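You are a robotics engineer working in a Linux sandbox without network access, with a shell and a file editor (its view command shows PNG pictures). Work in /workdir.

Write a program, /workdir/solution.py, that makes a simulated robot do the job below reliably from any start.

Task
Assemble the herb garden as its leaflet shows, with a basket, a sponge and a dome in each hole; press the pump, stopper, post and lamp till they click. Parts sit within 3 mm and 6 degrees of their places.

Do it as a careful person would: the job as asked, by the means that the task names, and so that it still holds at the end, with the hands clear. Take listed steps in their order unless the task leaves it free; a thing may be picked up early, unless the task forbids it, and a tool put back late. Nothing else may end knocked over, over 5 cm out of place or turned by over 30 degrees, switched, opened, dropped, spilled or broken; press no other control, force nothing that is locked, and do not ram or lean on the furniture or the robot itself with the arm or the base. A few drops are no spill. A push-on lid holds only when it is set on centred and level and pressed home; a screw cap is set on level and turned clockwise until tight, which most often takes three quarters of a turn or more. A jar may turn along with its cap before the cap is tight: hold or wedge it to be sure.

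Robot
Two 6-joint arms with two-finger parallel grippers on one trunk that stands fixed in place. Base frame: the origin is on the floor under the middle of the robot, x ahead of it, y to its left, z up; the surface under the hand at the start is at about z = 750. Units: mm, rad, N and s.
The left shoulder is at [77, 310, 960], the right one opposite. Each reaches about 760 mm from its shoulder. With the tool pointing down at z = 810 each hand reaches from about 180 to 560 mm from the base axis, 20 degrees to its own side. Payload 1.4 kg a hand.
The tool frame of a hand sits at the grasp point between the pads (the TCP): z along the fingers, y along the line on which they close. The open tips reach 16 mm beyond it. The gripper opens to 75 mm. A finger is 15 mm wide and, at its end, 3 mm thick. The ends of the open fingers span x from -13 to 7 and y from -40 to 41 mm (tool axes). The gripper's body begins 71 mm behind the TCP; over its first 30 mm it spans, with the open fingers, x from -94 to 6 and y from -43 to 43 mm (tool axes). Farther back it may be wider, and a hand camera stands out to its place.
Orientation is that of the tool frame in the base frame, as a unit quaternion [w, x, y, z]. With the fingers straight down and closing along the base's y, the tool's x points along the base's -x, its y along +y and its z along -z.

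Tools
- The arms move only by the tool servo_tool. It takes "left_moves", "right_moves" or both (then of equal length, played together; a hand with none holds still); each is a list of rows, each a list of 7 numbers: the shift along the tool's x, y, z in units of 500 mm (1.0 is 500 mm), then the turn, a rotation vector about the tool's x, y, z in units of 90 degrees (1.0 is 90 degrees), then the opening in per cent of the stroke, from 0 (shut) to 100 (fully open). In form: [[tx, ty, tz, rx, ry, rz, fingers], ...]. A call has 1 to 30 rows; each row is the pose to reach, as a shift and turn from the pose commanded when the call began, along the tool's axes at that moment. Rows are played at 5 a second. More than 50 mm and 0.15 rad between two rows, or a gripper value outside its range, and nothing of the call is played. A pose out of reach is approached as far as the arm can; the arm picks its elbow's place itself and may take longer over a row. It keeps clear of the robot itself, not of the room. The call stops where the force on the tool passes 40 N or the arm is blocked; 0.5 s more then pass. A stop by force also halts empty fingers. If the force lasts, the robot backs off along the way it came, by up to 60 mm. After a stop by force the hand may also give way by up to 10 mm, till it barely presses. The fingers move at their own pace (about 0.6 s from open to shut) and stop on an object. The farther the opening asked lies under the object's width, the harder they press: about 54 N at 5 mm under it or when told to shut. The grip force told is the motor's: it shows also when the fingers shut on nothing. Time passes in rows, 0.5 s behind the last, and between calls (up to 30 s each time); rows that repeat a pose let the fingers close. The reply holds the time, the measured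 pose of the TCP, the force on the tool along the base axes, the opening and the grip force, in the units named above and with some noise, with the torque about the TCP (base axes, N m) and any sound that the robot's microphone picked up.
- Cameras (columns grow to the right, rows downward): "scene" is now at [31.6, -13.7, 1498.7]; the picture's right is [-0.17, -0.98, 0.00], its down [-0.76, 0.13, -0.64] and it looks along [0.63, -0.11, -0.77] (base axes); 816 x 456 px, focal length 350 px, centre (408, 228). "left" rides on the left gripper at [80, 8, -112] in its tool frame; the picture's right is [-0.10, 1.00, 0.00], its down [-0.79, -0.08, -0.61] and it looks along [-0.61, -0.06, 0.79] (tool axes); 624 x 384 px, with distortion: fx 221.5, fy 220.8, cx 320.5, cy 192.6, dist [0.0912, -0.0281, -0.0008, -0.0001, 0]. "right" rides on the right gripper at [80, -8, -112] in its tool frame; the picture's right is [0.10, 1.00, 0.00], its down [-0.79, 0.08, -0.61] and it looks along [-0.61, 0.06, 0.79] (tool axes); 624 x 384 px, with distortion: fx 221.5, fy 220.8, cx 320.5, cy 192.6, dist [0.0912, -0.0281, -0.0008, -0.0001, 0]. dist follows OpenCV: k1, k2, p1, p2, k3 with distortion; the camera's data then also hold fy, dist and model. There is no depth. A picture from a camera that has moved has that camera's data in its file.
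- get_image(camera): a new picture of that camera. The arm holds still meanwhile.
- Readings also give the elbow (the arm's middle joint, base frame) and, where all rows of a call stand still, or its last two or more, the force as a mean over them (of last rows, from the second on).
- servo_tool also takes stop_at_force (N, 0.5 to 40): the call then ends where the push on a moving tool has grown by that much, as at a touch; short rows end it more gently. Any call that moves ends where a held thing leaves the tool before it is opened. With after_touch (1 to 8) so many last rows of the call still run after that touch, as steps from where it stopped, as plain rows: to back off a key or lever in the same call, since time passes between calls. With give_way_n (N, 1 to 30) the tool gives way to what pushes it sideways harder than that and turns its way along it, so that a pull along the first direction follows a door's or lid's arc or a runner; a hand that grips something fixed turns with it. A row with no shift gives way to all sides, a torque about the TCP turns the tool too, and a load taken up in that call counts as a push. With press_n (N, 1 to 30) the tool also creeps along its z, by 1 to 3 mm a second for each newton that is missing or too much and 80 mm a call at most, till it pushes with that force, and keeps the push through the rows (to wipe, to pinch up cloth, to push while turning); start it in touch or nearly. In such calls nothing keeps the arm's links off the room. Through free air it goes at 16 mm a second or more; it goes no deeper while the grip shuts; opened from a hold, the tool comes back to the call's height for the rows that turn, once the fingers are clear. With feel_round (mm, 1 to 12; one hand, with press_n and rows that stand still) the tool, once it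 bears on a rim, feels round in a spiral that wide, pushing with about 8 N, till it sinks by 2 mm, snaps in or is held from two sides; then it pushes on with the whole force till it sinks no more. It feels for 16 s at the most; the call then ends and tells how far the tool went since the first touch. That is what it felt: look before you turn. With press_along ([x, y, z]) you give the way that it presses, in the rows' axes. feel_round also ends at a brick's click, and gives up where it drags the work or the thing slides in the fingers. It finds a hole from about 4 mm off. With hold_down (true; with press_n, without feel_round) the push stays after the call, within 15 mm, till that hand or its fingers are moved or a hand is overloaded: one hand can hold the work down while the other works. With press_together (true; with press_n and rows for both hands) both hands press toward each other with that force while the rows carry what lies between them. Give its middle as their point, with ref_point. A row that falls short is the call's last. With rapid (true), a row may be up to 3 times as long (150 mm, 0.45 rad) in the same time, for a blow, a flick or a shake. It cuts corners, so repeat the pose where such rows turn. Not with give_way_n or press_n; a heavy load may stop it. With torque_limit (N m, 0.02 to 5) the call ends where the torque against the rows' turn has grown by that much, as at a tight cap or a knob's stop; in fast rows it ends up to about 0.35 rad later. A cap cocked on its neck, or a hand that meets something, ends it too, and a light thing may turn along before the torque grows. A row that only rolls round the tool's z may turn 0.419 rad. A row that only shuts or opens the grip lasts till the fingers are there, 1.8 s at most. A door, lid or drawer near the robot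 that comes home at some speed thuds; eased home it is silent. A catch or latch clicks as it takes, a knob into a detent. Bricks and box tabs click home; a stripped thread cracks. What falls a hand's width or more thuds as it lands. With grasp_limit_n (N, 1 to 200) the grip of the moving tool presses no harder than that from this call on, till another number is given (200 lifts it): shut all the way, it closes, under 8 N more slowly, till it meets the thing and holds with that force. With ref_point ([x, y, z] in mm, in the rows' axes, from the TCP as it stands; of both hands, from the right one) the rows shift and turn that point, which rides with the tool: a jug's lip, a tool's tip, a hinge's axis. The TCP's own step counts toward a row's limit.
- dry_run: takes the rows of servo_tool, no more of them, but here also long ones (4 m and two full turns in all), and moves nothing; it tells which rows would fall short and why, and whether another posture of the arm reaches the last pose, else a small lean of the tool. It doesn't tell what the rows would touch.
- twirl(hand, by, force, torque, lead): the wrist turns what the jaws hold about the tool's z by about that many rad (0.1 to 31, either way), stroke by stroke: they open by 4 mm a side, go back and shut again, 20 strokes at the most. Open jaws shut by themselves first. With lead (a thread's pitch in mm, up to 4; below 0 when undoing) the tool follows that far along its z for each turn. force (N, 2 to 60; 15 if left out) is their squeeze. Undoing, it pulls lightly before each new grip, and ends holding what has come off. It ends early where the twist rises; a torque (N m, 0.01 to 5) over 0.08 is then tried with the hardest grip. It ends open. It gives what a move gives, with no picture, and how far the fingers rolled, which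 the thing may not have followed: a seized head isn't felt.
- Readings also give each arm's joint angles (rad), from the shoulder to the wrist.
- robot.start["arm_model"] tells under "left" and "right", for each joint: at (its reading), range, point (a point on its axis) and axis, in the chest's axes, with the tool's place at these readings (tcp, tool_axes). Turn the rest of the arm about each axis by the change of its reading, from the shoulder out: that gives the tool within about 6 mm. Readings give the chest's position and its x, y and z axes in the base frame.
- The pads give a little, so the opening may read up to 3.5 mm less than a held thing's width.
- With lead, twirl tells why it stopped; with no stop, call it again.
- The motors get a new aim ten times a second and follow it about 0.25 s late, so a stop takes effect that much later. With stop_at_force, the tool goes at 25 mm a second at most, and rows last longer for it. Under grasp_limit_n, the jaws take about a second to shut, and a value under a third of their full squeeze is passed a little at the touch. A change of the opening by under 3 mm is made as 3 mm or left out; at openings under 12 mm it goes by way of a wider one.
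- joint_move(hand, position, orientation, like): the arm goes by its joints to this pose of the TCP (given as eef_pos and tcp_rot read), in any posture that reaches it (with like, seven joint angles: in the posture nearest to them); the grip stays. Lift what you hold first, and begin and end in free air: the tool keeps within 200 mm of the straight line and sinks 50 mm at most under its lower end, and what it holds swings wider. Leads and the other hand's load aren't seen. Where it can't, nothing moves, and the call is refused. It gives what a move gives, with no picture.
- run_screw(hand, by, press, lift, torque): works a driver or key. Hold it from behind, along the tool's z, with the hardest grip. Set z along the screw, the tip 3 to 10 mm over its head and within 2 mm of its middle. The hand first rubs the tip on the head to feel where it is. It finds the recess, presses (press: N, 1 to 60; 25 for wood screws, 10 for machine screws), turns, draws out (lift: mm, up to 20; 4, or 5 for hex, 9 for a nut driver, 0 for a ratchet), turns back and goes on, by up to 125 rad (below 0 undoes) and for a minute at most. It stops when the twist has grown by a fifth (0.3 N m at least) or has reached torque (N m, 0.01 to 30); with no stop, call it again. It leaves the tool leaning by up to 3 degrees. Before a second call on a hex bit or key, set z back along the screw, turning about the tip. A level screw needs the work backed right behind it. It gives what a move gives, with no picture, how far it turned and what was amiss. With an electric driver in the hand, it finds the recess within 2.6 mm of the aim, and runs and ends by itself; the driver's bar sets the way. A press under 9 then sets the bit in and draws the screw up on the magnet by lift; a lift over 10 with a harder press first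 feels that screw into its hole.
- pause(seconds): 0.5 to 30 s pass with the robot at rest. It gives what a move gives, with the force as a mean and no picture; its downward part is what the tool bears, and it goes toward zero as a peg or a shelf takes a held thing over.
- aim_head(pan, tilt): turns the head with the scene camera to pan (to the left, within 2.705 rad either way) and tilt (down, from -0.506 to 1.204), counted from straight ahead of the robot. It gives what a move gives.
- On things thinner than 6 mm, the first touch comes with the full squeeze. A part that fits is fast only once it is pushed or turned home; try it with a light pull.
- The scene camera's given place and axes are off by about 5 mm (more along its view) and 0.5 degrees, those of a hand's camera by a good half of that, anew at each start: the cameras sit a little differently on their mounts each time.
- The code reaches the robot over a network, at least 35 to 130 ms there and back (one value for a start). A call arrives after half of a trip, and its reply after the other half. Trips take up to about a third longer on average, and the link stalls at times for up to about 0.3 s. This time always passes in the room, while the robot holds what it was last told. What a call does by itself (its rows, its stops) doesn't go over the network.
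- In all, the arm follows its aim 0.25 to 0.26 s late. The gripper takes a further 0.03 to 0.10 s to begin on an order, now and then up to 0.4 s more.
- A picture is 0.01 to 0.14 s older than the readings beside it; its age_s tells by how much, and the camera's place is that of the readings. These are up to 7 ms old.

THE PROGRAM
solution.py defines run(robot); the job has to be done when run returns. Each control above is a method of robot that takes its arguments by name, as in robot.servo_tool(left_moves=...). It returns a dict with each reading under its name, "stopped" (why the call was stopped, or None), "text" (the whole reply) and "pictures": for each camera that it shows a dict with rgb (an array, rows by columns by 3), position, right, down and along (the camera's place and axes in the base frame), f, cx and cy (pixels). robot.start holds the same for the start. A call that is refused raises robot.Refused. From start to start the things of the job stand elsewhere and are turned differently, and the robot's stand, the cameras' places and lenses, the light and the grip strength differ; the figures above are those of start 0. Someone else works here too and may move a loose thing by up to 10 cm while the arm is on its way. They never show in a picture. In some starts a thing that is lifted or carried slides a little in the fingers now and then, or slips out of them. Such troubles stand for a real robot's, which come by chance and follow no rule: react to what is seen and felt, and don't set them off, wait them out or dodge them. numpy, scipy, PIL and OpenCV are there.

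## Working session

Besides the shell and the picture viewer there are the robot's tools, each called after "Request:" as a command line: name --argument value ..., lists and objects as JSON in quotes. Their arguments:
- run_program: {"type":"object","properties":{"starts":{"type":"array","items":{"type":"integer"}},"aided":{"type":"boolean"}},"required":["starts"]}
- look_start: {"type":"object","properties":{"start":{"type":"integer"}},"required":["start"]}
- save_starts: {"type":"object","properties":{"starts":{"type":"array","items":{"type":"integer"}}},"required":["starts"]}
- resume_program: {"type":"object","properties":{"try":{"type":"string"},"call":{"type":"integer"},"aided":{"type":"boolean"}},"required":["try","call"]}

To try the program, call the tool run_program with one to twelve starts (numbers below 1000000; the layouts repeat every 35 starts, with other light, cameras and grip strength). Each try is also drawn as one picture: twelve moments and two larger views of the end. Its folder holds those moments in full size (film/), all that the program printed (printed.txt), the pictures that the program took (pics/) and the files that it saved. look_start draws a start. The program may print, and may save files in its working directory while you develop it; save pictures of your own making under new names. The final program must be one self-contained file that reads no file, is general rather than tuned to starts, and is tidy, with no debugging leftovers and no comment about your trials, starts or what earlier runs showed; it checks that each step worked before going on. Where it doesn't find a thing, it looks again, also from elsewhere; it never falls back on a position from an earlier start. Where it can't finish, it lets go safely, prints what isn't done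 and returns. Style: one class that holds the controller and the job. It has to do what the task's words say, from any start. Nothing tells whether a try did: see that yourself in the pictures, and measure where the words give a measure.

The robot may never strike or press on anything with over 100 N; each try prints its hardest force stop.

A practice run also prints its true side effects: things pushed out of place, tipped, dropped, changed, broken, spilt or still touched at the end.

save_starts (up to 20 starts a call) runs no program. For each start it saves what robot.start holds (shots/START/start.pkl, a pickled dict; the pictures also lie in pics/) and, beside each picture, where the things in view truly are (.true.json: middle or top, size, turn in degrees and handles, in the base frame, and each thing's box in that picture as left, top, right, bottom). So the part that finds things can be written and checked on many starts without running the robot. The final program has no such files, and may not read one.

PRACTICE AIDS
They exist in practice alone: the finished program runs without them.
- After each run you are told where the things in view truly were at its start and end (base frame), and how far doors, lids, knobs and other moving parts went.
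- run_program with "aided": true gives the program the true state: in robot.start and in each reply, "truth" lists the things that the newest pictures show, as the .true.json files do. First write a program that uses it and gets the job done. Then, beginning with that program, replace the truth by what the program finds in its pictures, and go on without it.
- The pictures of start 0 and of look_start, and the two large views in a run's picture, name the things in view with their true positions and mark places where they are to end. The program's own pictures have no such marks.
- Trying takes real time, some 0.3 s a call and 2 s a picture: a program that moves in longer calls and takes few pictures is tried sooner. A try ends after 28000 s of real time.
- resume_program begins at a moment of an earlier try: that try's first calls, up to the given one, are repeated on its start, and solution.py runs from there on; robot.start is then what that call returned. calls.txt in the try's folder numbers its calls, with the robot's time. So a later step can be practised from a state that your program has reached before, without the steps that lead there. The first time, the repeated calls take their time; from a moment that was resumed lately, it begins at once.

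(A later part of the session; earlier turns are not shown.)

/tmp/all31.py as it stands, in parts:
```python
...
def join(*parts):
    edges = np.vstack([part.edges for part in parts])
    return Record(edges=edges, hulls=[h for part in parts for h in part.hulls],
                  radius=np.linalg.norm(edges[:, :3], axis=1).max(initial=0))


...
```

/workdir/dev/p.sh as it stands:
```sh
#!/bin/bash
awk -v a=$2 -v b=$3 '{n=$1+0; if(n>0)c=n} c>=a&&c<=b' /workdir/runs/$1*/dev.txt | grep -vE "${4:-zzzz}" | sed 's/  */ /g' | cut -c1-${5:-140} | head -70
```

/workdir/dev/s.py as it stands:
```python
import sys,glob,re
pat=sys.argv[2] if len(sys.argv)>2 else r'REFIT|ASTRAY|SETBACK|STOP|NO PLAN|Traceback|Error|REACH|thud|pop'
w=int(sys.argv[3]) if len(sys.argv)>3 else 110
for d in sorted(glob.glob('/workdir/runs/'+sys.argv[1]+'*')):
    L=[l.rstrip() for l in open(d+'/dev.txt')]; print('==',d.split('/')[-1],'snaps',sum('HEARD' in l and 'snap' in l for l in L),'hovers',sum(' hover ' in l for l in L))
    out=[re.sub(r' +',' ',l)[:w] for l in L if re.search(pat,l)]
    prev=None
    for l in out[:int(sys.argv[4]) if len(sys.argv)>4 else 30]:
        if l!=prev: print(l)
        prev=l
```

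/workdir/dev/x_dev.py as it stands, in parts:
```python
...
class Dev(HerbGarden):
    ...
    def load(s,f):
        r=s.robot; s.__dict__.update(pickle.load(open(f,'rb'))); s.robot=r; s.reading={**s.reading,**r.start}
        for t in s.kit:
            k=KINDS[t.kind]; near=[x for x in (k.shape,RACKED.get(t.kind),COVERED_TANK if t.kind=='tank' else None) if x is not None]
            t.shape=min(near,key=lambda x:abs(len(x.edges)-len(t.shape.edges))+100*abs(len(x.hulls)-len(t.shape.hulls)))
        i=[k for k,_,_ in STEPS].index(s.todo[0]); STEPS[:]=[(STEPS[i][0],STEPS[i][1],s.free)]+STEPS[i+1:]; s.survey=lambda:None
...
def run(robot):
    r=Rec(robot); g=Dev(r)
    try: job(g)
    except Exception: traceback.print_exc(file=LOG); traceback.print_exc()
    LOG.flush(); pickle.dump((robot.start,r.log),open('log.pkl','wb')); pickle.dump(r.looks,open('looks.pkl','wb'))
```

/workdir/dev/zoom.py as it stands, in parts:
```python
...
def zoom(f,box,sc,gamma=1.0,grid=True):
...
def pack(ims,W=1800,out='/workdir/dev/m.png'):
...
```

Request:
run_program --starts '[105,106,107,108,109,110,111,112,113,114,115,116]' --aided true

```text
start 105: the program ran to its end; ended at 590 s after 291 calls; force stops 0; side effects: none; picture: runs/018_start105/film.png
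truly, at the start (base frame, mm): garden tank middle [525.0, -134.0, 798.0], turned 76.0 degrees; planting deck middle [398.0, -445.0, 787.0], turned -90.0 degrees; net basket middle [600.0, 271.0, 798.0], turned -90.0 degrees; seed sponge middle [528.0, 271.0, 802.0], turned -90.0 degrees; sprouting dome middle [452.0, 273.0, 792.0], turned -90.0 degrees; net basket middle [600.0, 200.0, 798.0], turned -90.0 degrees; seed sponge middle [528.0, 200.0, 802.0], turned -90.0 degrees; sprouting dome middle [452.0, 201.0, 792.0], turned -90.0 degrees; net basket middle [600.0, 129.0, 798.0], turned -90.0 degrees; seed sponge middle [528.0, 129.0, 802.0], turned -90.0 degrees; sprouting dome middle [452.0, 129.0, 792.0], turned -90.0 degrees; net basket middle [600.0, 58.0, 798.0], turned -90.0 degrees; seed sponge middle [528.0, 58.0, 802.0], turned -90.0 degrees; sprouting dome middle [452.0, 56.0, 792.0], turned -90.0 degrees; water pump middle [370.0, 95.0, 795.0], turned -90.0 degrees; filler stopper middle [370.0, 205.0, 784.0], turned -90.0 degrees
truly, at the end (base frame, mm): garden tank middle [388.0, -120.0, 798.0], turned -90.0 degrees; planting deck middle [372.0, -119.0, 831.0], turned -90.0 degrees; net basket middle [401.0, -53.0, 811.0], turned -132.0 degrees; seed sponge middle [400.0, -52.0, 818.0], turned -133.0 degrees; sprouting dome middle [452.0, 274.0, 792.0], turned -90.0 degrees; net basket middle [342.0, -53.0, 811.0], turned -131.0 degrees; seed sponge middle [343.0, -52.0, 818.0], turned -136.0 degrees; sprouting dome middle [452.0, 201.0, 792.0], turned -90.0 degrees; net basket middle [343.0, -185.0, 811.0], turned -125.0 degrees; seed sponge middle [393.0, -173.0, 848.0], turned -158.0 degrees; sprouting dome middle [452.0, 129.0, 792.0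], turned -90.0 degrees; net basket middle [400.0, -185.0, 811.0], turned -121.0 degrees; seed sponge middle [528.0, 58.0, 802.0], turned -90.0 degrees; sprouting dome middle [452.0, 56.0, 792.0], turned -90.0 degrees; filler stopper middle [330.0, -119.0, 825.0], turned -135.0 degrees; lamp post middle [598.0, -365.0, 865.0], turned -90.0 degrees
Not done: 2 x sponge, 4 x dome, 1 x post, 1 x lamp (the fingers missed the sponge).

start 106: the program ran to its end; ended at 619 s after 305 calls; force stops 0; side effects: none; picture: runs/018_start106/film.png
truly, at the start (base frame, mm): garden tank middle [527.0, -197.0, 798.0], turned -79.0 degrees; planting deck middle [398.0, -495.0, 787.0], turned -90.0 degrees; net basket middle [574.0, 217.0, 798.0], turned -87.0 degrees; seed sponge middle [502.0, 213.0, 802.0], turned -87.0 degrees; sprouting dome middle [426.0, 212.0, 792.0], turned -87.0 degrees; net basket middle [577.0, 146.0, 798.0], turned -87.0 degrees; seed sponge middle [505.0, 143.0, 802.0], turned -87.0 degrees; sprouting dome middle [429.0, 139.0, 792.0], turned -87.0 degrees; net basket middle [581.0, 75.0, 798.0], turned -87.0 degrees; seed sponge middle [509.0, 72.0, 802.0], turned -87.0 degrees; sprouting dome middle [433.0, 67.0, 792.0], turned -87.0 degrees; net basket middle [585.0, 4.0, 798.0], turned -87.0 degrees; seed sponge middle [513.0, 1.0, 802.0], turned -87.0 degrees; sprouting dome middle [437.0, -5.0, 792.0], turned -87.0 degrees; water pump middle [353.0, 29.0, 795.0], turned -87.0 degrees; filler stopper middle [347.0, 139.0, 784.0], turned -87.0 degrees
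truly, at the end (base frame, mm): garden tank middle [368.0, -170.0, 798.0], turned -91.0 degrees; planting deck middle [352.0, -171.0, 831.0], turned -91.0 degrees; net basket middle [383.0, -106.0, 811.0], turned -132.0 degrees; seed sponge middle [382.0, -105.0, 818.0], turned -131.0 degrees; sprouting dome middle [425.0, 212.0, 792.0], turned -87.0 degrees; net basket middle [324.0, -105.0, 811.0], turned -133.0 degrees; seed sponge middle [325.0, -106.0, 818.0], turned -118.0 degrees; sprouting dome middle [429.0, 139.0, 792.0], turned -87.0 degrees; net basket middle [322.0, -236.0, 811.0], turned -135.0 degrees; seed sponge middle [367.0, -239.0, 847.0], turned -49.0 degrees; sprouting dome middle [433.0, 67.0, 792.0], turned -87.0 degrees; net basket middle [381.0, -237.0, 811.0], turned -125.0 degrees; seed sponge middle [513.0, 1.0, 802.0], turned -87.0 degrees; sprouting dome middle [437.0, -5.0, 792.0], turned -87.0 degrees; filler stopper middle [310.0, -170.0, 825.0], turned -117.0 degrees; lamp post middle [598.0, -415.0, 865.0], turned -90.0 degrees
Not done: 2 x sponge, 4 x dome, 1 x post, 1 x lamp (the sponge is not where it was).

start 107: the program ran to its end; ended at 782 s after 390 calls; force stops 0; side effects: none; picture: runs/018_start107/film.png
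truly, at the start (base frame, mm): garden tank middle [497.0, -263.0, 798.0], turned -95.0 degrees; planting deck middle [348.0, -545.0, 787.0], turned -90.0 degrees; net basket middle [534.0, 170.0, 798.0], turned -89.0 degrees; seed sponge middle [462.0, 168.0, 802.0], turned -89.0 degrees; sprouting dome middle [386.0, 169.0, 792.0], turned -89.0 degrees; net basket middle [536.0, 99.0, 798.0], turned -89.0 degrees; seed sponge middle [464.0, 97.0, 802.0], turned -89.0 degrees; sprouting dome middle [388.0, 96.0, 792.0], turned -89.0 degrees; net basket middle [538.0, 28.0, 798.0], turned -89.0 degrees; seed sponge middle [466.0, 26.0, 802.0], turned -89.0 degrees; sprouting dome middle [390.0, 24.0, 792.0], turned -89.0 degrees; net basket middle [540.0, -43.0, 798.0], turned -89.0 degrees; seed sponge middle [468.0, -45.0, 802.0], turned -89.0 degrees; sprouting dome middle [392.0, -49.0, 792.0], turned -89.0 degrees; water pump middle [309.0, -12.0, 795.0], turned -89.0 degrees; filler stopper middle [306.0, 98.0, 784.0], turned -89.0 degrees
truly, at the end (base frame, mm): garden tank middle [333.0, -222.0, 798.0], turned -91.0 degrees; planting deck middle [318.0, -222.0, 831.0], turned -91.0 degrees; net basket middle [290.0, -156.0, 811.0], turned -136.0 degrees; seed sponge middle [348.0, -156.0, 818.0], turned -146.0 degrees; sprouting dome middle [290.0, -156.0, 841.0], turned -117.0 degrees; net basket middle [348.0, -157.0, 811.0], turned -138.0 degrees; seed sponge middle [290.0, -157.0, 818.0], turned -121.0 degrees; sprouting dome middle [347.0, -156.0, 841.0], turned -105.0 degrees; net basket middle [288.0, -288.0, 811.0], turned 165.0 degrees; seed sponge middle [347.0, -289.0, 818.0], turned -120.0 degrees; sprouting dome middle [288.0, -288.0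, 841.0], turned -42.0 degrees; net basket middle [347.0, -288.0, 811.0], turned -120.0 degrees; seed sponge middle [289.0, -288.0, 818.0], turned -122.0 degrees; sprouting dome middle [347.0, -289.0, 841.0], turned -119.0 degrees; filler stopper middle [276.0, -222.0, 825.0], turned -31.0 degrees; lamp post middle [400.0, -223.0, 916.0], turned -91.0 degrees

start 108: the program ran to its end; ended at 604 s after 294 calls; force stops 0; side effects: none; picture: runs/018_start108/film.png
truly, at the start (base frame, mm): garden tank middle [509.0, -51.0, 798.0], turned -90.0 degrees; planting deck middle [398.0, -345.0, 787.0], turned -90.0 degrees; net basket middle [600.0, 371.0, 798.0], turned -90.0 degrees; seed sponge middle [528.0, 371.0, 802.0], turned -90.0 degrees; sprouting dome middle [452.0, 373.0, 792.0], turned -90.0 degrees; net basket middle [600.0, 300.0, 798.0], turned -90.0 degrees; seed sponge middle [528.0, 300.0, 802.0], turned -90.0 degrees; sprouting dome middle [452.0, 301.0, 792.0], turned -90.0 degrees; net basket middle [600.0, 229.0, 798.0], turned -90.0 degrees; seed sponge middle [528.0, 229.0, 802.0], turned -90.0 degrees; sprouting dome middle [452.0, 229.0, 792.0], turned -90.0 degrees; net basket middle [600.0, 158.0, 798.0], turned -90.0 degrees; seed sponge middle [528.0, 158.0, 802.0], turned -90.0 degrees; sprouting dome middle [452.0, 156.0, 792.0], turned -90.0 degrees; water pump middle [370.0, 195.0, 795.0], turned -90.0 degrees; filler stopper middle [370.0, 305.0, 784.0], turned -90.0 degrees
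truly, at the end (base frame, mm): garden tank middle [399.0, -23.0, 798.0], turned -91.0 degrees; planting deck middle [384.0, -22.0, 831.0], turned -91.0 degrees; net basket middle [414.0, 43.0, 811.0], turned -123.0 degrees; seed sponge middle [413.0, 42.0, 818.0], turned -136.0 degrees; sprouting dome middle [452.0, 374.0, 792.0], turned -90.0 degrees; net basket middle [355.0, 44.0, 811.0], turned -136.0 degrees; seed sponge middle [356.0, 43.0, 818.0], turned -134.0 degrees; sprouting dome middle [452.0, 301.0, 792.0], turned -90.0 degrees; net basket middle [412.0, -89.0, 811.0], turned -124.0 degrees; seed sponge middle [411.0, -90.0, 818.0], turned -134.0 degrees; sprouting dome middle [452.0, 229.0, 792.0], turned -90.0 degrees; net basket middle [354.0, -88.0, 811.0], turned -115.0 degrees; seed sponge middle [337.0, -66.0, 844.0], turned -128.0 degrees; sprouting dome middle [452.0, 156.0, 792.0], turned -90.0 degrees; filler stopper middle [342.0, -22.0, 825.0], turned -121.0 degrees; lamp post middle [598.0, -265.0, 865.0], turned -90.0 degrees
Not done: 1 x sponge, 4 x dome, 1 x post, 1 x lamp (no sponge can be taken to its seat).

start 109: the program ran to its end; ended at 883 s after 439 calls; force stops 0; side effects: none; picture: runs/018_start109/film.png
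truly, at the start (base frame, mm): garden tank middle [468.0, -254.0, 798.0], turned -90.0 degrees; planting deck middle [348.0, -545.0, 787.0], turned -90.0 degrees; net basket middle [550.0, 171.0, 798.0], turned -90.0 degrees; seed sponge middle [478.0, 171.0, 802.0], turned -90.0 degrees; sprouting dome middle [402.0, 173.0, 792.0], turned -90.0 degrees; net basket middle [550.0, 100.0, 798.0], turned -90.0 degrees; seed sponge middle [478.0, 100.0, 802.0], turned -90.0 degrees; sprouting dome middle [402.0, 101.0, 792.0], turned -90.0 degrees; net basket middle [550.0, 29.0, 798.0], turned -90.0 degrees; seed sponge middle [478.0, 29.0, 802.0], turned -90.0 degrees; sprouting dome middle [402.0, 29.0, 792.0], turned -90.0 degrees; net basket middle [550.0, -42.0, 798.0], turned -90.0 degrees; seed sponge middle [478.0, -42.0, 802.0], turned -90.0 degrees; sprouting dome middle [402.0, -44.0, 792.0], turned -90.0 degrees; water pump middle [320.0, -5.0, 795.0], turned -90.0 degrees; filler stopper middle [320.0, 105.0, 784.0], turned -90.0 degrees
truly, at the end (base frame, mm): garden tank middle [345.0, -217.0, 798.0], turned -90.0 degrees; planting deck middle [330.0, -217.0, 831.0], turned -90.0 degrees; net basket middle [302.0, -151.0, 811.0], turned -137.0 degrees; seed sponge middle [361.0, -151.0, 818.0], turned -139.0 degrees; sprouting dome middle [359.0, -150.0, 841.0], turned -134.0 degrees; net basket middle [360.0, -151.0, 811.0], turned -120.0 degrees; seed sponge middle [303.0, -152.0, 818.0], turned -124.0 degrees; sprouting dome middle [301.0, -150.0, 841.0], turned -105.0 degrees; net basket middle [301.0, -282.0, 811.0], turned -28.0 degrees; seed sponge middle [299.0, -282.0, 818.0], turned -139.0 degrees; sprouting dome middle [302.0, -282.0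, 841.0], turned 103.0 degrees; net basket middle [359.0, -284.0, 811.0], turned -121.0 degrees; seed sponge middle [359.0, -284.0, 818.0], turned -131.0 degrees; sprouting dome middle [359.0, -283.0, 841.0], turned -169.0 degrees; filler stopper middle [288.0, -217.0, 825.0], turned -30.0 degrees; lamp post middle [412.0, -217.0, 916.0], turned -90.0 degrees

start 110: the program ran to its end; ended at 875 s after 425 calls; force stops 0; side effects: none; picture: runs/018_start110/film.png
truly, at the start (base frame, mm): garden tank middle [479.0, -86.0, 798.0], turned -112.0 degrees; planting deck middle [348.0, -395.0, 787.0], turned -90.0 degrees; net basket middle [550.0, 321.0, 798.0], turned -90.0 degrees; seed sponge middle [478.0, 321.0, 802.0], turned -90.0 degrees; sprouting dome middle [402.0, 323.0, 792.0], turned -90.0 degrees; net basket middle [550.0, 250.0, 798.0], turned -90.0 degrees; seed sponge middle [478.0, 250.0, 802.0], turned -90.0 degrees; sprouting dome middle [402.0, 251.0, 792.0], turned -90.0 degrees; net basket middle [550.0, 179.0, 798.0], turned -90.0 degrees; seed sponge middle [478.0, 179.0, 802.0], turned -90.0 degrees; sprouting dome middle [402.0, 179.0, 792.0], turned -90.0 degrees; net basket middle [550.0, 108.0, 798.0], turned -90.0 degrees; seed sponge middle [478.0, 108.0, 802.0], turned -90.0 degrees; sprouting dome middle [402.0, 106.0, 792.0], turned -90.0 degrees; water pump middle [320.0, 145.0, 795.0], turned -90.0 degrees; filler stopper middle [320.0, 255.0, 784.0], turned -90.0 degrees
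truly, at the end (base frame, mm): garden tank middle [359.0, -76.0, 798.0], turned -90.0 degrees; planting deck middle [343.0, -75.0, 831.0], turned -90.0 degrees; net basket middle [372.0, -10.0, 811.0], turned -134.0 degrees; seed sponge middle [371.0, -10.0, 818.0], turned -138.0 degrees; sprouting dome middle [372.0, -10.0, 841.0], turned -134.0 degrees; net basket middle [314.0, -9.0, 811.0], turned -133.0 degrees; seed sponge middle [314.0, -10.0, 818.0], turned -117.0 degrees; sprouting dome middle [313.0, -9.0, 841.0], turned -121.0 degrees; net basket middle [314.0, -141.0, 811.0], turned -138.0 degrees; seed sponge middle [370.0, -141.0, 818.0], turned -136.0 degrees; sprouting dome middle [371.0, -140.0, 841.0], turned -134.0 degrees; net basket middle [371.0, -141.0, 811.0], turned -121.0 degrees; seed sponge middle [313.0, -141.0, 818.0], turned -122.0 degrees; sprouting dome middle [313.0, -143.0, 841.0], turned -107.0 degrees; filler stopper middle [301.0, -75.0, 825.0], turned -106.0 degrees; lamp post middle [426.0, -76.0, 916.0], turned -90.0 degrees

start 111: the program ran to its end; ended at 699 s after 352 calls; force stops 0; side effects: none; picture: runs/018_start111/film.png
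truly, at the start (base frame, mm): garden tank middle [519.0, -204.0, 798.0], turned -79.0 degrees; planting deck middle [398.0, -495.0, 787.0], turned -90.0 degrees; net basket middle [600.0, 221.0, 798.0], turned -90.0 degrees; seed sponge middle [528.0, 221.0, 802.0], turned -90.0 degrees; sprouting dome middle [452.0, 223.0, 792.0], turned -90.0 degrees; net basket middle [600.0, 150.0, 798.0], turned -90.0 degrees; seed sponge middle [528.0, 150.0, 802.0], turned -90.0 degrees; sprouting dome middle [452.0, 151.0, 792.0], turned -90.0 degrees; net basket middle [600.0, 79.0, 798.0], turned -90.0 degrees; seed sponge middle [528.0, 79.0, 802.0], turned -90.0 degrees; sprouting dome middle [452.0, 79.0, 792.0], turned -90.0 degrees; net basket middle [600.0, 8.0, 798.0], turned -90.0 degrees; seed sponge middle [528.0, 8.0, 802.0], turned -90.0 degrees; sprouting dome middle [452.0, 6.0, 792.0], turned -90.0 degrees; water pump middle [370.0, 45.0, 795.0], turned -90.0 degrees; filler stopper middle [370.0, 155.0, 784.0], turned -90.0 degrees
truly, at the end (base frame, mm): garden tank middle [398.0, -174.0, 798.0], turned -91.0 degrees; planting deck middle [382.0, -173.0, 831.0], turned -91.0 degrees; net basket middle [412.0, -107.0, 811.0], turned -124.0 degrees; seed sponge middle [412.0, -106.0, 818.0], turned -125.0 degrees; sprouting dome middle [452.0, 224.0, 792.0], turned -90.0 degrees; net basket middle [355.0, -107.0, 811.0], turned -138.0 degrees; seed sponge middle [354.0, -107.0, 818.0], turned -136.0 degrees; sprouting dome middle [452.0, 151.0, 792.0], turned -90.0 degrees; net basket middle [352.0, -238.0, 811.0], turned -137.0 degrees; seed sponge middle [397.0, -242.0, 847.0], turned -47.0 degrees; sprouting dome middle [452.0, 79.0, 792.0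], turned -90.0 degrees; net basket middle [410.0, -239.0, 811.0], turned -127.0 degrees; seed sponge middle [528.0, 8.0, 802.0], turned -90.0 degrees; sprouting dome middle [452.0, 6.0, 792.0], turned -90.0 degrees; filler stopper middle [340.0, -173.0, 825.0], turned -122.0 degrees; lamp post middle [598.0, -415.0, 865.0], turned -90.0 degrees
Not done: 2 x sponge, 4 x dome, 1 x post, 1 x lamp (a sponge is nowhere to be seen).

start 112: the program ran to its end; ended at 949 s after 459 calls; force stops 0; side effects: none; picture: runs/018_start112/film.png
truly, at the start (base frame, mm): garden tank middle [467.0, -43.0, 798.0], turned -56.0 degrees; planting deck middle [348.0, -345.0, 787.0], turned -90.0 degrees; net basket middle [550.0, 371.0, 798.0], turned -90.0 degrees; seed sponge middle [478.0, 371.0, 802.0], turned -90.0 degrees; sprouting dome middle [402.0, 373.0, 792.0], turned -90.0 degrees; net basket middle [550.0, 300.0, 798.0], turned -90.0 degrees; seed sponge middle [478.0, 300.0, 802.0], turned -90.0 degrees; sprouting dome middle [402.0, 301.0, 792.0], turned -90.0 degrees; net basket middle [550.0, 229.0, 798.0], turned -90.0 degrees; seed sponge middle [478.0, 229.0, 802.0], turned -90.0 degrees; sprouting dome middle [402.0, 229.0, 792.0], turned -90.0 degrees; net basket middle [550.0, 158.0, 798.0], turned -90.0 degrees; seed sponge middle [478.0, 158.0, 802.0], turned -90.0 degrees; sprouting dome middle [402.0, 156.0, 792.0], turned -90.0 degrees; water pump middle [320.0, 195.0, 795.0], turned -90.0 degrees; filler stopper middle [320.0, 305.0, 784.0], turned -90.0 degrees
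truly, at the end (base frame, mm): garden tank middle [343.0, -19.0, 798.0], turned -91.0 degrees; planting deck middle [328.0, -20.0, 831.0], turned -91.0 degrees; net basket middle [358.0, 46.0, 811.0], turned -150.0 degrees; seed sponge middle [357.0, 46.0, 818.0], turned -150.0 degrees; sprouting dome middle [358.0, 45.0, 841.0], turned -150.0 degrees; net basket middle [300.0, 47.0, 811.0], turned -135.0 degrees; seed sponge middle [299.0, 48.0, 818.0], turned -136.0 degrees; sprouting dome middle [299.0, 47.0, 841.0], turned -104.0 degrees; net basket middle [356.0, -86.0, 811.0], turned -152.0 degrees; seed sponge middle [355.0, -86.0, 817.0], turned -135.0 degrees; sprouting dome middle [354.0, -86.0, 841.0], turned -136.0 degrees; net basket middle [298.0, -86.0, 811.0], turned -137.0 degrees; seed sponge middle [298.0, -85.0, 818.0], turned -136.0 degrees; sprouting dome middle [297.0, -86.0, 841.0], turned 133.0 degrees; filler stopper middle [286.0, -19.0, 825.0], turned -86.0 degrees; lamp post middle [411.0, -20.0, 916.0], turned -91.0 degrees

start 113: the program ran to its end; ended at 774 s after 387 calls; force stops 0; side effects: none; picture: runs/018_start113/film.png
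truly, at the start (base frame, mm): garden tank middle [420.0, -132.0, 798.0], turned -100.0 degrees; planting deck middle [295.0, -453.0, 787.0], turned -89.0 degrees; net basket middle [500.0, 271.0, 798.0], turned -90.0 degrees; seed sponge middle [428.0, 271.0, 802.0], turned -90.0 degrees; sprouting dome middle [352.0, 273.0, 792.0], turned -90.0 degrees; net basket middle [500.0, 200.0, 798.0], turned -90.0 degrees; seed sponge middle [428.0, 200.0, 802.0], turned -90.0 degrees; sprouting dome middle [352.0, 201.0, 792.0], turned -90.0 degrees; net basket middle [500.0, 129.0, 798.0], turned -90.0 degrees; seed sponge middle [428.0, 129.0, 802.0], turned -90.0 degrees; sprouting dome middle [352.0, 129.0, 792.0], turned -90.0 degrees; net basket middle [500.0, 58.0, 798.0], turned -90.0 degrees; seed sponge middle [428.0, 58.0, 802.0], turned -90.0 degrees; sprouting dome middle [352.0, 56.0, 792.0], turned -90.0 degrees; water pump middle [270.0, 95.0, 795.0], turned -90.0 degrees; filler stopper middle [270.0, 205.0, 784.0], turned -90.0 degrees
truly, at the end (base frame, mm): garden tank middle [301.0, -121.0, 798.0], turned -91.0 degrees; planting deck middle [286.0, -121.0, 831.0], turned -91.0 degrees; net basket middle [316.0, -56.0, 811.0], turned -136.0 degrees; seed sponge middle [315.0, -55.0, 818.0], turned -135.0 degrees; sprouting dome middle [315.0, -55.0, 841.0], turned 118.0 degrees; net basket middle [258.0, -55.0, 811.0], turned -136.0 degrees; seed sponge middle [258.0, -55.0, 818.0], turned -139.0 degrees; sprouting dome middle [257.0, -57.0, 841.0], turned -77.0 degrees; net basket middle [257.0, -187.0, 811.0], turned -136.0 degrees; seed sponge middle [314.0, -187.0, 818.0], turned -122.0 degrees; sprouting dome middle [315.0, -186.0,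 841.0], turned -122.0 degrees; net basket middle [313.0, -187.0, 811.0], turned -103.0 degrees; seed sponge middle [257.0, -187.0, 818.0], turned -123.0 degrees; sprouting dome middle [256.0, -188.0, 841.0], turned 137.0 degrees; filler stopper middle [244.0, -121.0, 825.0], turned -29.0 degrees; lamp post middle [368.0, -122.0, 916.0], turned -91.0 degrees

start 114: the program ran to its end; ended at 860 s after 465 calls; force stops 0; side effects: none; picture: runs/018_start114/film.png
truly, at the start (base frame, mm): garden tank middle [427.0, -207.0, 798.0], turned -89.0 degrees; planting deck middle [292.0, -500.0, 787.0], turned -90.0 degrees; net basket middle [500.0, 221.0, 798.0], turned -90.0 degrees; seed sponge middle [428.0, 221.0, 802.0], turned -90.0 degrees; sprouting dome middle [352.0, 223.0, 792.0], turned -90.0 degrees; net basket middle [500.0, 150.0, 798.0], turned -90.0 degrees; seed sponge middle [428.0, 150.0, 802.0], turned -90.0 degrees; sprouting dome middle [352.0, 151.0, 792.0], turned -90.0 degrees; net basket middle [500.0, 79.0, 798.0], turned -90.0 degrees; seed sponge middle [428.0, 79.0, 802.0], turned -90.0 degrees; sprouting dome middle [352.0, 79.0, 792.0], turned -90.0 degrees; net basket middle [500.0, 8.0, 798.0], turned -90.0 degrees; seed sponge middle [428.0, 8.0, 802.0], turned -90.0 degrees; sprouting dome middle [352.0, 6.0, 792.0], turned -90.0 degrees; water pump middle [270.0, 45.0, 795.0], turned -90.0 degrees; filler stopper middle [270.0, 155.0, 784.0], turned -90.0 degrees
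truly, at the end (base frame, mm): garden tank middle [292.0, -166.0, 798.0], turned -91.0 degrees; planting deck middle [278.0, -165.0, 831.0], turned -91.0 degrees; net basket middle [309.0, -100.0, 811.0], turned -136.0 degrees; seed sponge middle [310.0, -101.0, 818.0], turned -138.0 degrees; sprouting dome middle [352.0, 223.0, 792.0], turned -90.0 degrees; net basket middle [250.0, -98.0, 811.0], turned -133.0 degrees; seed sponge middle [280.0, -110.0, 839.0], turned -153.0 degrees; sprouting dome middle [352.0, 151.0, 792.0], turned -90.0 degrees; net basket middle [247.0, -231.0, 811.0], turned -135.0 degrees; seed sponge middle [428.0, 79.0, 802.0], turned -90.0 degrees; sprouting dome middle [352.0, 79.0, 792.0], turned -90.0 degrees; net basket middle [305.0, -233.0, 811.0], turned -86.0 degrees; seed sponge middle [303.0, -233.0, 818.0], turned -111.0 degrees; sprouting dome middle [352.0, 6.0, 792.0], turned -90.0 degrees; filler stopper middle [236.0, -164.0, 825.0], turned -31.0 degrees; lamp post middle [491.0, -419.0, 865.0], turned -90.0 degrees
Not done: 2 x sponge, 4 x dome, 1 x post, 1 x lamp (a sponge is nowhere to be seen).

start 115: the program ran to its end; ended at 846 s after 407 calls; force stops 0; side effects: none; picture: runs/018_start115/film.png
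truly, at the start (base frame, mm): garden tank middle [482.0, -94.0, 798.0], turned 90.0 degrees; planting deck middle [348.0, -395.0, 787.0], turned -90.0 degrees; net basket middle [550.0, 321.0, 798.0], turned -90.0 degrees; seed sponge middle [478.0, 321.0, 802.0], turned -90.0 degrees; sprouting dome middle [402.0, 323.0, 792.0], turned -90.0 degrees; net basket middle [550.0, 250.0, 798.0], turned -90.0 degrees; seed sponge middle [478.0, 250.0, 802.0], turned -90.0 degrees; sprouting dome middle [402.0, 251.0, 792.0], turned -90.0 degrees; net basket middle [550.0, 179.0, 798.0], turned -90.0 degrees; seed sponge middle [478.0, 179.0, 802.0], turned -90.0 degrees; sprouting dome middle [402.0, 179.0, 792.0], turned -90.0 degrees; net basket middle [550.0, 108.0, 798.0], turned -90.0 degrees; seed sponge middle [478.0, 108.0, 802.0], turned -90.0 degrees; sprouting dome middle [402.0, 106.0, 792.0], turned -90.0 degrees; water pump middle [320.0, 145.0, 795.0], turned -90.0 degrees; filler stopper middle [320.0, 255.0, 784.0], turned -90.0 degrees
truly, at the end (base frame, mm): garden tank middle [342.0, -84.0, 798.0], turned -89.0 degrees; planting deck middle [327.0, -85.0, 831.0], turned -89.0 degrees; net basket middle [355.0, -19.0, 811.0], turned -136.0 degrees; seed sponge middle [355.0, -19.0, 818.0], turned -136.0 degrees; sprouting dome middle [356.0, -20.0, 841.0], turned -143.0 degrees; net basket middle [297.0, -20.0, 811.0], turned -135.0 degrees; seed sponge middle [296.0, -20.0, 818.0], turned -136.0 degrees; sprouting dome middle [298.0, -19.0, 841.0], turned -108.0 degrees; net basket middle [299.0, -152.0, 811.0], turned -136.0 degrees; seed sponge middle [355.0, -151.0, 818.0], turned -135.0 degrees; sprouting dome middle [356.0, -149.0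, 841.0], turned -136.0 degrees; net basket middle [357.0, -150.0, 811.0], turned -134.0 degrees; seed sponge middle [298.0, -152.0, 818.0], turned -121.0 degrees; sprouting dome middle [300.0, -153.0, 841.0], turned -107.0 degrees; filler stopper middle [285.0, -86.0, 825.0], turned -105.0 degrees; lamp post middle [410.0, -83.0, 916.0], turned -89.0 degrees

start 116: the program ran to its end; ended at 980 s after 489 calls; force stops 0; side effects: none; picture: runs/018_start116/film.png
truly, at the start (base frame, mm): garden tank middle [516.0, -179.0, 798.0], turned -90.0 degrees; planting deck middle [398.0, -495.0, 787.0], turned -90.0 degrees; net basket middle [600.0, 221.0, 798.0], turned -90.0 degrees; seed sponge middle [528.0, 221.0, 802.0], turned -90.0 degrees; sprouting dome middle [452.0, 223.0, 792.0], turned -90.0 degrees; net basket middle [600.0, 150.0, 798.0], turned -90.0 degrees; seed sponge middle [528.0, 150.0, 802.0], turned -90.0 degrees; sprouting dome middle [452.0, 151.0, 792.0], turned -90.0 degrees; net basket middle [600.0, 79.0, 798.0], turned -90.0 degrees; seed sponge middle [528.0, 79.0, 802.0], turned -90.0 degrees; sprouting dome middle [452.0, 79.0, 792.0], turned -90.0 degrees; net basket middle [600.0, 8.0, 798.0], turned -90.0 degrees; seed sponge middle [528.0, 8.0, 802.0], turned -90.0 degrees; sprouting dome middle [452.0, 6.0, 792.0], turned -90.0 degrees; water pump middle [370.0, 45.0, 795.0], turned -90.0 degrees; filler stopper middle [370.0, 155.0, 784.0], turned -90.0 degrees
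truly, at the end (base frame, mm): garden tank middle [399.0, -174.0, 798.0], turned -91.0 degrees; planting deck middle [384.0, -173.0, 831.0], turned -91.0 degrees; net basket middle [414.0, -106.0, 811.0], turned -124.0 degrees; seed sponge middle [414.0, -106.0, 818.0], turned -122.0 degrees; sprouting dome middle [354.0, -106.0, 841.0], turned -125.0 degrees; net basket middle [355.0, -106.0, 811.0], turned -121.0 degrees; seed sponge middle [355.0, -105.0, 818.0], turned -122.0 degrees; sprouting dome middle [413.0, -105.0, 841.0], turned -122.0 degrees; net basket middle [355.0, -238.0, 811.0], turned -124.0 degrees; seed sponge middle [413.0, -238.0, 817.0], turned -116.0 degrees; sprouting dome middle [355.0, -238.0, 841.0], turned -119.0 degrees; net basket middle [413.0, -238.0, 811.0], turned -120.0 degrees; seed sponge middle [356.0, -239.0, 818.0], turned -106.0 degrees; sprouting dome middle [412.0, -238.0, 841.0], turned -124.0 degrees; filler stopper middle [342.0, -172.0, 825.0], turned -122.0 degrees; lamp post middle [466.0, -174.0, 916.0], turned -90.0 degrees
```

```bash
cd /workdir/dev; python3 s.py 018 'ASTRAY|SETBACK|STOP|Traceback|Error|REACH|thud|pop|REFIT sponge' 100 7
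```

```text
== 018_start105 snaps 2 hovers 12
199 REFIT sponge 0.46 -> 0.56 [ 0.8 0.1 -1.3 | -0.2 -3.5 -0.1]
218 REFIT sponge 0.33 -> 0.53 [ 0.4 -0.2 1.2 | -0.3 -11.8 -0.0]
240 ASTRAY
242 SETBACK the sponge is not where it was
262 SETBACK the fingers missed the sponge
270 SETBACK the fingers missed the sponge
278 SETBACK the fingers missed the sponge
== 018_start106 snaps 2 hovers 12
232 REFIT sponge 0.33 -> 0.54 [ 1.6 0.0 0.9 | 0.3 -18.6 0.2]
251 ASTRAY
253 SETBACK the sponge is not where it was
267 SETBACK the sponge is not where it was
273 SETBACK the sponge is not where it was
287 SETBACK the sponge is not where it was
301 SETBACK the sponge is not where it was
== 018_start107 snaps 4 hovers 19
178 REFIT sponge 0.44 -> 0.60 [ 1.6 -0.0 0.6 | -0.2 1.5 0.1]
== 018_start108 snaps 2 hovers 17
 17 SETBACK the fingers missed the tank
209 REFIT sponge 0.34 -> 0.46 [ 0.4 -0.1 -0.2 | -0.4 -4.5 -0.1]
239 SETBACK the fingers missed the sponge
251 REFIT sponge 0.24 -> 0.42 [ 0.7 -0.3 4.1 | -0.5 -13.3 -0.2]
261 REFIT sponge 0.21 -> 0.41 [ 0.3 -0.3 3.3 | -0.0 14.3 0.0]
279 REFIT sponge 0.17 -> 0.41 [-16.2 5.1 2.9 | -17.7 12.7 3.4]
279 ASTRAY
== 018_start109 snaps 4 hovers 24
195 REFIT sponge 0.46 -> 0.58 [ 6.2 2.3 -3.0 | -0.1 2.7 1.2]
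221 REFIT sponge 0.40 -> 0.55 [ 1.0 -0.2 1.9 | -0.3 -12.6 -0.1]
350 ASTRAY
== 018_start110 snaps 4 hovers 24
213 REFIT sponge 0.48 -> 0.60 [ 0.6 -0.2 -0.1 | -0.2 -3.1 0.1]
221 REFIT sponge 0.63 -> 0.74 [ -2.7 -1.7 3.5 | -1.5 4.7 -2.2]
== 018_start111 snaps 2 hovers 11
187 REFIT sponge 0.35 -> 0.50 [ 0.4 0.1 1.6 | -0.3 -9.2 0.3]
223 REFIT sponge 0.29 -> 0.49 [ 1.7 0.2 -3.4 | 0.1 -11.7 0.2]
225 REFIT sponge 0.44 -> 0.59 [ 1.9 0.0 0.4 | -0.0 -7.7 0.0]
239 ASTRAY
241 SETBACK the sponge is not where it was
255 SETBACK the sponge is not where it was
279 SETBACK the sponge is not where it was
== 018_start112 snaps 4 hovers 26
 80 SETBACK the stopper is not where it was
191 SETBACK the sponge is not where it was
222 REFIT sponge 0.43 -> 0.53 [ 0.6 -0.1 0.2 | 0.1 -3.2 0.2]
== 018_start113 snaps 4 hovers 18
193 REFIT sponge 0.42 -> 0.54 [ 0.7 -0.1 0.0 | 0.2 -8.4 0.0]
209 REFIT sponge 0.36 -> 0.51 [ 0.7 -0.0 6.9 | 0.0 -7.1 0.1]
== 018_start114 snaps 2 hovers 13
 19 SETBACK the fingers missed the tank
 27 SETBACK the fingers missed the tank
215 REFIT sponge 0.23 -> 0.54 [ -0.0 -0.1 -1.3 | -0.1 -11.6 0.1]
228 ASTRAY
231 SETBACK the sponge is not where it was
243 REFIT sponge 0.16 -> 0.53 [ 0.7 -0.4 4.6 | -0.2 14.7 -0.0]
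251 REFIT sponge 0.23 -> 0.42 [ 0.0 0.3 2.9 | 0.1 -12.9 0.1]
== 018_start115 snaps 4 hovers 20
 47 REACH 1.419, 1.562, -0.22] right_elbow: [84.9, -364.0, 1219.1] left joints allow a turn about th
101 REACH .415, 1.553, -0.229] right_elbow: [82.8, -361.0, 1220.1] left joints allow a turn about th
331 REACH .555, -0.232] right_elbow: [81.9, -358.0, 1220.9] left joints allow a turn about the tool'
== 018_start116 snaps 4 hovers 35
265 REFIT sponge 0.41 -> 0.57 [ 1.4 -0.1 -0.8 | -0.0 -7.9 -0.2]
```

```bash
cd /workdir/dev; ./p.sh 018_start105 210 241 zzz 150; echo; ./p.sh 018_start106 225 252 zzz 150
```

```text
211 look l [ -0.0 1.0 0.2 | -0.3 -0.2 -0.1] tr11 po21 do35
211 confirm sponge 0.64
213 down l [ -0.3 -0.4 -0.8 | -0.1 -0.1 -0.1] F [ 0.4 -0.2 2.3] op 47.3 
216 look l [ 0.1 0.2 -0.5 | -0.0 0.0 -0.0] held [ 0.3 -0.0 0.3 | -0.0 0.1 0.0] 0.38 w[-0. 0.2 -0.9] tr14 po20 do41 sp38
218 REFIT sponge 0.33 -> 0.53 [ 0.4 -0.2 1.2 | -0.3 -11.8 -0.0]
218 look l [ -1.2 1.7 -3.2 | 0.7 -0.1 -0.0] held [ 0.0 0.0 -0.0 | -0.0 -0.1 0.0] 0.48 w[-1. 2.7 -4.6] ta59 de54 ba42 ba42 sp47
220 look l [ -2.2 1.8 -2.5 | 0.4 -0.1 0.1] held [ 0.2 -0.0 0.2 | 0.0 -0.0 -0.0] 0.37 w[-1.8 2.6 -3.4] ta55 de54 ba49 ba35 sp37
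220 hover l [ -1.8 2.6 -4.4 | 0.3 -0.1 0.2] F [-0.5 0. -0.8] op 23.4 ERR [ 4.6 -6.3 -0.5]
222 look l [ -0.3 0.4 -0.3 | 0.0 -0.0 -0.0] held [ 0.1 -0.0 0.1 | 0.0 0.0 -0.0] 0.39 w[-0.3 0.5 -0.4] ta56 de52 ba46 ba47 sp39
222 hover l [ -0.9 0.0 -0.6 | 0.2 0.0 -0.1] F [-6.3 7.9 -2.6] op 23.4 ERR [ 3.5 -6.8 -0.6]
223 in 36 l [ 3.5 -3.6 42.3 | -0.9 -0.6 0.1] F [ 6.9 -9.6 1.8] op 23.4 ERR [ 5.7 -6.9 -0.8]
224 in 10 l [ 8.2 -14.2 29.4 | -3.0 -2.3 -0.2] F [ 2.9 -5. 2.5] op 23.4 ERR [ 8.5 -15.4 -7.7]
231 look l [ 0.1 0.5 -0.1 | 0.0 -0.1 0.0] held [ -0.0 -0.0 -0.0 | 0.0 0.0 0.0] 0.23 w[ 0.3 0.6 -0.1] ta55 de51 ba40 ba30 sp23
231 hover l [ -0.4 1.6 -4.9 | 0.3 0.1 0.1] F [ 4.2 -6.6 1.2] op 23.4 ERR [ 10.1 -14.3 -8.9]
232 in 36 l [ -1.7 2.1 30.9 | 0.7 0.7 -0.1] F [ 6.5 -8. 1.4] op 23.4 ERR [ 10. -13.9 -8.1]
233 in 10 l [ 0.7 -1.5 10.9 | -0.2 -0.3 0.0] F [ 3.5 -5.8 1.5] op 23.4 ERR [ 13.1 -21.2 -19.1]
237 look l [ 0.4 0.2 0.4 | -0.1 -0.1 0.1] ta57 de56 ba40 ba20 sp11
237 seated sponge 0.25 -> 0.25 [-0. -0. 0.] [0. 0. 0.]
 true seat-part ERR [ 10.4 -12.8 -31. ]
240 look r [ -1.5 -0.1 -2.1 | 0.2 -0.1 0.1] ta86 de87 st79 ba68 ba71 ba61 ba37 sp81 sp83 sp07
240 seated sponge 0.21 -> 0.21 [-0. -0. 0.] [0. 0. 0.]
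 true seat-part ERR [ 10.2 -12.8 -31. ]
240 ASTRAY
240 PLAN sponge right at [ 398.1 -176.5 790. ] to [ 398.2 -176.6 790. ] yaw 16 -> 16 tilt 6 6 0.2s

225 look r [ -1.5 -0.4 -4.8 | -0.4 0.1 -0.1] do35
225 confirm sponge 0.59
227 down r [ -1.2 0.2 -2.8 | 0.2 0.2 0.3] F [0.5 0.2 1.8] op 46.9 
230 look r [ -0.7 0.6 -0.3 | -0.0 0.0 0.1] held [ 0.1 0.0 0.2 | -0.0 0.4 0.0] 0.31 w[-1.2 0.6 -0.6] do37 sp30
232 REFIT sponge 0.33 -> 0.54 [ 1.6 0.0 0.9 | 0.3 -18.6 0.2]
232 look r [ -1.4 0.5 5.3 | -0.0 -0.3 -0.2] held [ -0.2 0.0 0.2 | -0.0 -0.1 0.0] 0.51 w[-0.5 0.1 6.1] ta68 de28 st81 do41 ba66 ba53 ba59 ba36 sp76 sp5
234 look r [ 0.0 0.5 -0.3 | 0.1 -0.1 -0.1] held [ -0.2 0.0 0.0 | -0.0 0.0 0.0] 0.53 w[ 0.4 0.7 -0. ] ta72 de48 po44 st88 ba75 ba61 ba73 ba48 sp80 sp53
234 hover r [ 0.1 0.2 -0.2 | 0.2 -0.1 -0.1] F [-1.6 0.2 -0.9] op 21.9 ERR [6.9 2.9 0.6]
235 in 36 r [ 9.3 1.7 41.2 | 0.3 -1.7 0.1] F [0.6 0.4 5.7] op 21.9 ERR [10.4 3.3 -0.9]
236 in 10 r [ 18.4 3.6 20.6 | 0.9 -3.3 -0.2] F [-1.8 0.2 5.8] op 21.9 ERR [13.7 4. -3.6]
238 look r [ 0.6 -0.3 0.4 | 0.0 0.1 -0.1] held [ 0.1 0.0 0.2 | -0.0 0.0 0.0] 0.30 w[ 0.4 -0.4 -0. ] ta73 de38 st76 ba70 ba65 ba66 ba47 sp81 sp29 sp82
238 hover r [ 0.9 -1.6 0.3 | -0.3 0.2 -0.1] F [-1.1 -0.6 -1.7] op 21.9 ERR [14. 4.3 -3.8]
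243 look r [ 0.2 0.5 0.3 | -0.0 0.0 0.1] held [ 0.0 0.0 0.0 | -0.0 0.0 0.0] 0.30 w[0.1 0.7 0.3] ta72 de40 st80 ba75 ba64 ba66 ba51 sp80 sp30 sp86
243 hover r [ 0.4 0.8 1.3 | 0.0 0.0 0.2] F [ 0.7 -0.9 -0.5] op 21.9 ERR [14.5 4.6 -3.9]
244 in 36 r [ -1.0 -0.1 36.3 | -0.1 0.4 0.0] F [0.1 0.1 1.8] op 21.9 ERR [14.2 3.7 -3.9]
245 in 10 r [ 7.8 1.8 14.8 | 0.3 -1.5 0.0] F [ 0.7 -0.5 3.5] op 21.9 ERR [ 24.1 6.5 -16.5]
249 look r [ -0.0 0.1 0.2 | -0.0 0.1 0.1] ta72 de42 st85 ba75 ba62 ba40 ba40 sp78 sp12 sp84
249 seated sponge 0.24 -> 0.24 [-0. 0. -0.] [0. 0. 0.]
 true seat-part ERR [ 14.9 2.8 -30.2]
251 look r [ 0.6 0.2 2.6 | 0.2 -0.2 -0.1] ta75 de54 st88 ba72 ba72 ba57 ba51 sp81 sp16 sp84
251 seated sponge 0.27 -> 0.27 [-0. 0. -0.] [0. 0. 0.]
 true seat-part ERR [ 14.8 2.8 -30.2]
251 ASTRAY
251 PLAN sponge right at [ 392.3 -235. 789.8] to [ 392.3 -234.9 789.8] yaw 15 -> 15 tilt 6 6 0.2s
```

```bash
cd /workdir/dev; cat > tilt.py <<'E'
# truth of the held sponge (nearest to a hand) through calls
import pickle,sys,glob,numpy as np
d=glob.glob('/workdir/runs/'+sys.argv[1]+'*')[0]; a,b=int(sys.argv[2]),int(sys.argv[3]); kind=sys.argv[4]; side=sys.argv[5]
st,log=pickle.load(open(d+'/log.pkl','rb'))
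for i,(n,k,c) in enumerate(log):
    if side+'_eef_pos' in c: h=np.array(c[side+'_eef_pos']); op=c[side+'_opening']; ff=c[side+'_finger_force']
    if a<=i+1<=b and n!='get_image':
        x=min([x for x in c['truth'] if kind in x['name']],key=lambda x:np.linalg.norm(h-x['centre']))
        print(i+1,h,'op',op,'ff',ff,x['centre'],'tilt',x.get('tilt'),x['size'])
E
python3 tilt.py 018_start105 212 224 sponge left; python3 tilt.py 018_start106 226 236 sponge right; python3 - <<'E'
import pickle,glob,numpy as np
for d in sorted(glob.glob('/workdir/runs/018*')):
    st,log=pickle.load(open(d+'/log.pkl','rb')); L=open(d+'/dev.txt').read().split('\n'); out=[]; on=False; seen=0
    for l in L:
        if 'PLAN' in l: on='sponge' in l; seen=0; tl=l.split('tilt')[-1].split()[0] if on and 'NO' not in l else ''
        if on and ' hover ' in l and not seen:
            seen=1; n=int(l.split()[0]); side=dict(l='left',r='right')[l.split()[2]]
            c=[c for _,_,c in log[:n] if 'left_eef_pos' in c][-1]
            x=min([x for x in c['truth'] if 'sponge' in x['name']],key=lambda x:np.linalg.norm(np.subtract(c[side+'_eef_pos'],x['centre'])))
            out.append('%s%s:%2d op%.0f'%(side[0],tl,x['tilt'],c[side+'_opening']))
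    print(d[-3:],' | '.join(out))
E
```

```text
212 [522.3 125.7 845.4] op 47.3 ff 0.0 [528.0, 129.0, 802.0] tilt 0 [27.0, 27.0, 55.0]
213 [521.8 125.4 842.3] op 47.3 ff 0.1 [528.0, 129.0, 802.0] tilt 0 [27.0, 27.0, 55.0]
214 [521.9 125.7 842.3] op 23.4 ff 4.5 [528.0, 129.0, 802.0] tilt 0 [27.0, 27.0, 55.0]
215 [520.7 125.9 882.2] op 23.4 ff 4.7 [527.0, 130.0, 840.0] tilt 0 [27.0, 27.0, 55.0]
217 [ 392.4 -188.7  931. ] op 23.4 ff 5.1 [401.0, -181.0, 885.0] tilt 1 [27.0, 27.0, 55.0]
219 [ 393.  -192.3  912.4] op 23.4 ff 4.8 [397.0, -177.0, 868.0] tilt 12 [27.0, 27.0, 55.0]
221 [ 394.1 -195.   916.5] op 23.4 ff 4.7 [399.0, -179.0, 872.0] tilt 12 [27.0, 27.0, 55.0]
223 [ 397.9 -197.7  904.5] op 23.4 ff 4.0 [401.0, -182.0, 860.0] tilt 15 [27.0, 27.0, 55.0]
224 [ 400.4 -205.8  891.4] op 23.4 ff 4.7 [402.0, -183.0, 854.0] tilt 36 [27.0, 27.0, 55.0]
226 [506.5  57.6 823.4] op 46.9 ff 0.0 [509.0, 72.0, 802.0] tilt 0 [27.0, 27.0, 55.0]
227 [504.6  57.  818. ] op 46.9 ff 0.0 [509.0, 72.0, 802.0] tilt 0 [27.0, 27.0, 55.0]
228 [504.9  56.7 817.3] op 21.4 ff 1.9 [507.0, 74.0, 802.0] tilt 0 [27.0, 27.0, 55.0]
229 [505.2  57.6 854.4] op 21.9 ff 7.7 [508.0, 74.0, 838.0] tilt 0 [27.0, 27.0, 55.0]
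231 [ 376.1 -241.2  908.1] op 21.9 ff 7.4 [383.0, -236.0, 894.0] tilt 2 [27.0, 27.0, 55.0]
233 [ 374.7 -243.   893.4] op 21.9 ff 7.3 [375.0, -239.0, 871.0] tilt 18 [27.0, 27.0, 55.0]
235 [ 382.4 -241.7  878.9] op 21.9 ff 6.7 [380.0, -238.0, 859.0] tilt 25 [27.0, 27.0, 55.0]
236 [ 389.8 -240.4  857.2] op 21.9 ff 7.2 [385.0, -237.0, 841.0] tilt 32 [27.0, 27.0, 55.0]
105 l24: 0 op24 | l18: 3 op23 | l42:12 op23
106 l30: 1 op23 | l24: 2 op24 | r42:18 op22
107 l36: 2 op24 | l30: 1 op24 | r24: 1 op23 | r18: 1 op24
108 l18: 1 op23 | l18: 0 op24 | l30: 2 op22 | l24:13 op21
109 l36: 2 op24 | r18: 2 op24 | r24:12 op23 | l30: 1 op24
110 l18: 3 op24 | l12: 0 op24 | l36: 1 op24 | l30: 1 op23
111 l36:10 op23 | l30: 0 op23 | r42:17 op22
112 l6: 1 op22 | l0: 3 op24 | l24: 1 op23 | l18: 1 op24
113 l12: 1 op24 | l12: 8 op24 | l36: 7 op23 | l30: 0 op24
114 l24: 2 op23 | l12: 8 op23 | r18:15 op24
115 l18: 1 op24 | l12: 2 op24 | l36: 1 op22 | l30: 2 op23
116 l36: 2 op24 | l30: 3 op23 | r42: 5 op24 | r36: 2 op23
```

```bash
cd /workdir/dev; cat > q4.py <<'E'
import cv2,zoom,sys,glob
ims=[]; sc=1.5; box=(450,200,830,520)
for a in sys.argv[1:]:
    if a[0]=='x': sc=float(a[1:]); continue
    if ',' in a: box=tuple(map(int,a.split(','))); continue
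    if '_' in a: run=glob.glob('/workdir/runs/'+a+'*')[0]; continue
    im=cv2.imread('%s/v%03d.jpg'%(run,int(a))); x0,y0,x1,y1=box; im=cv2.resize(im[y0:y1,x0:x1],None,fx=sc,fy=sc,interpolation=cv2.INTER_CUBIC); cv2.putText(im,run[-3:]+' '+a,(5,20),0,.7,(0,255,0),2); ims.append(im)
zoom.pack(ims,1900)
E
python3 q4.py x1.6 450,130,830,450 018_start105 216 218 222 018_start106 230 232 234
```

```text
(no output)
```

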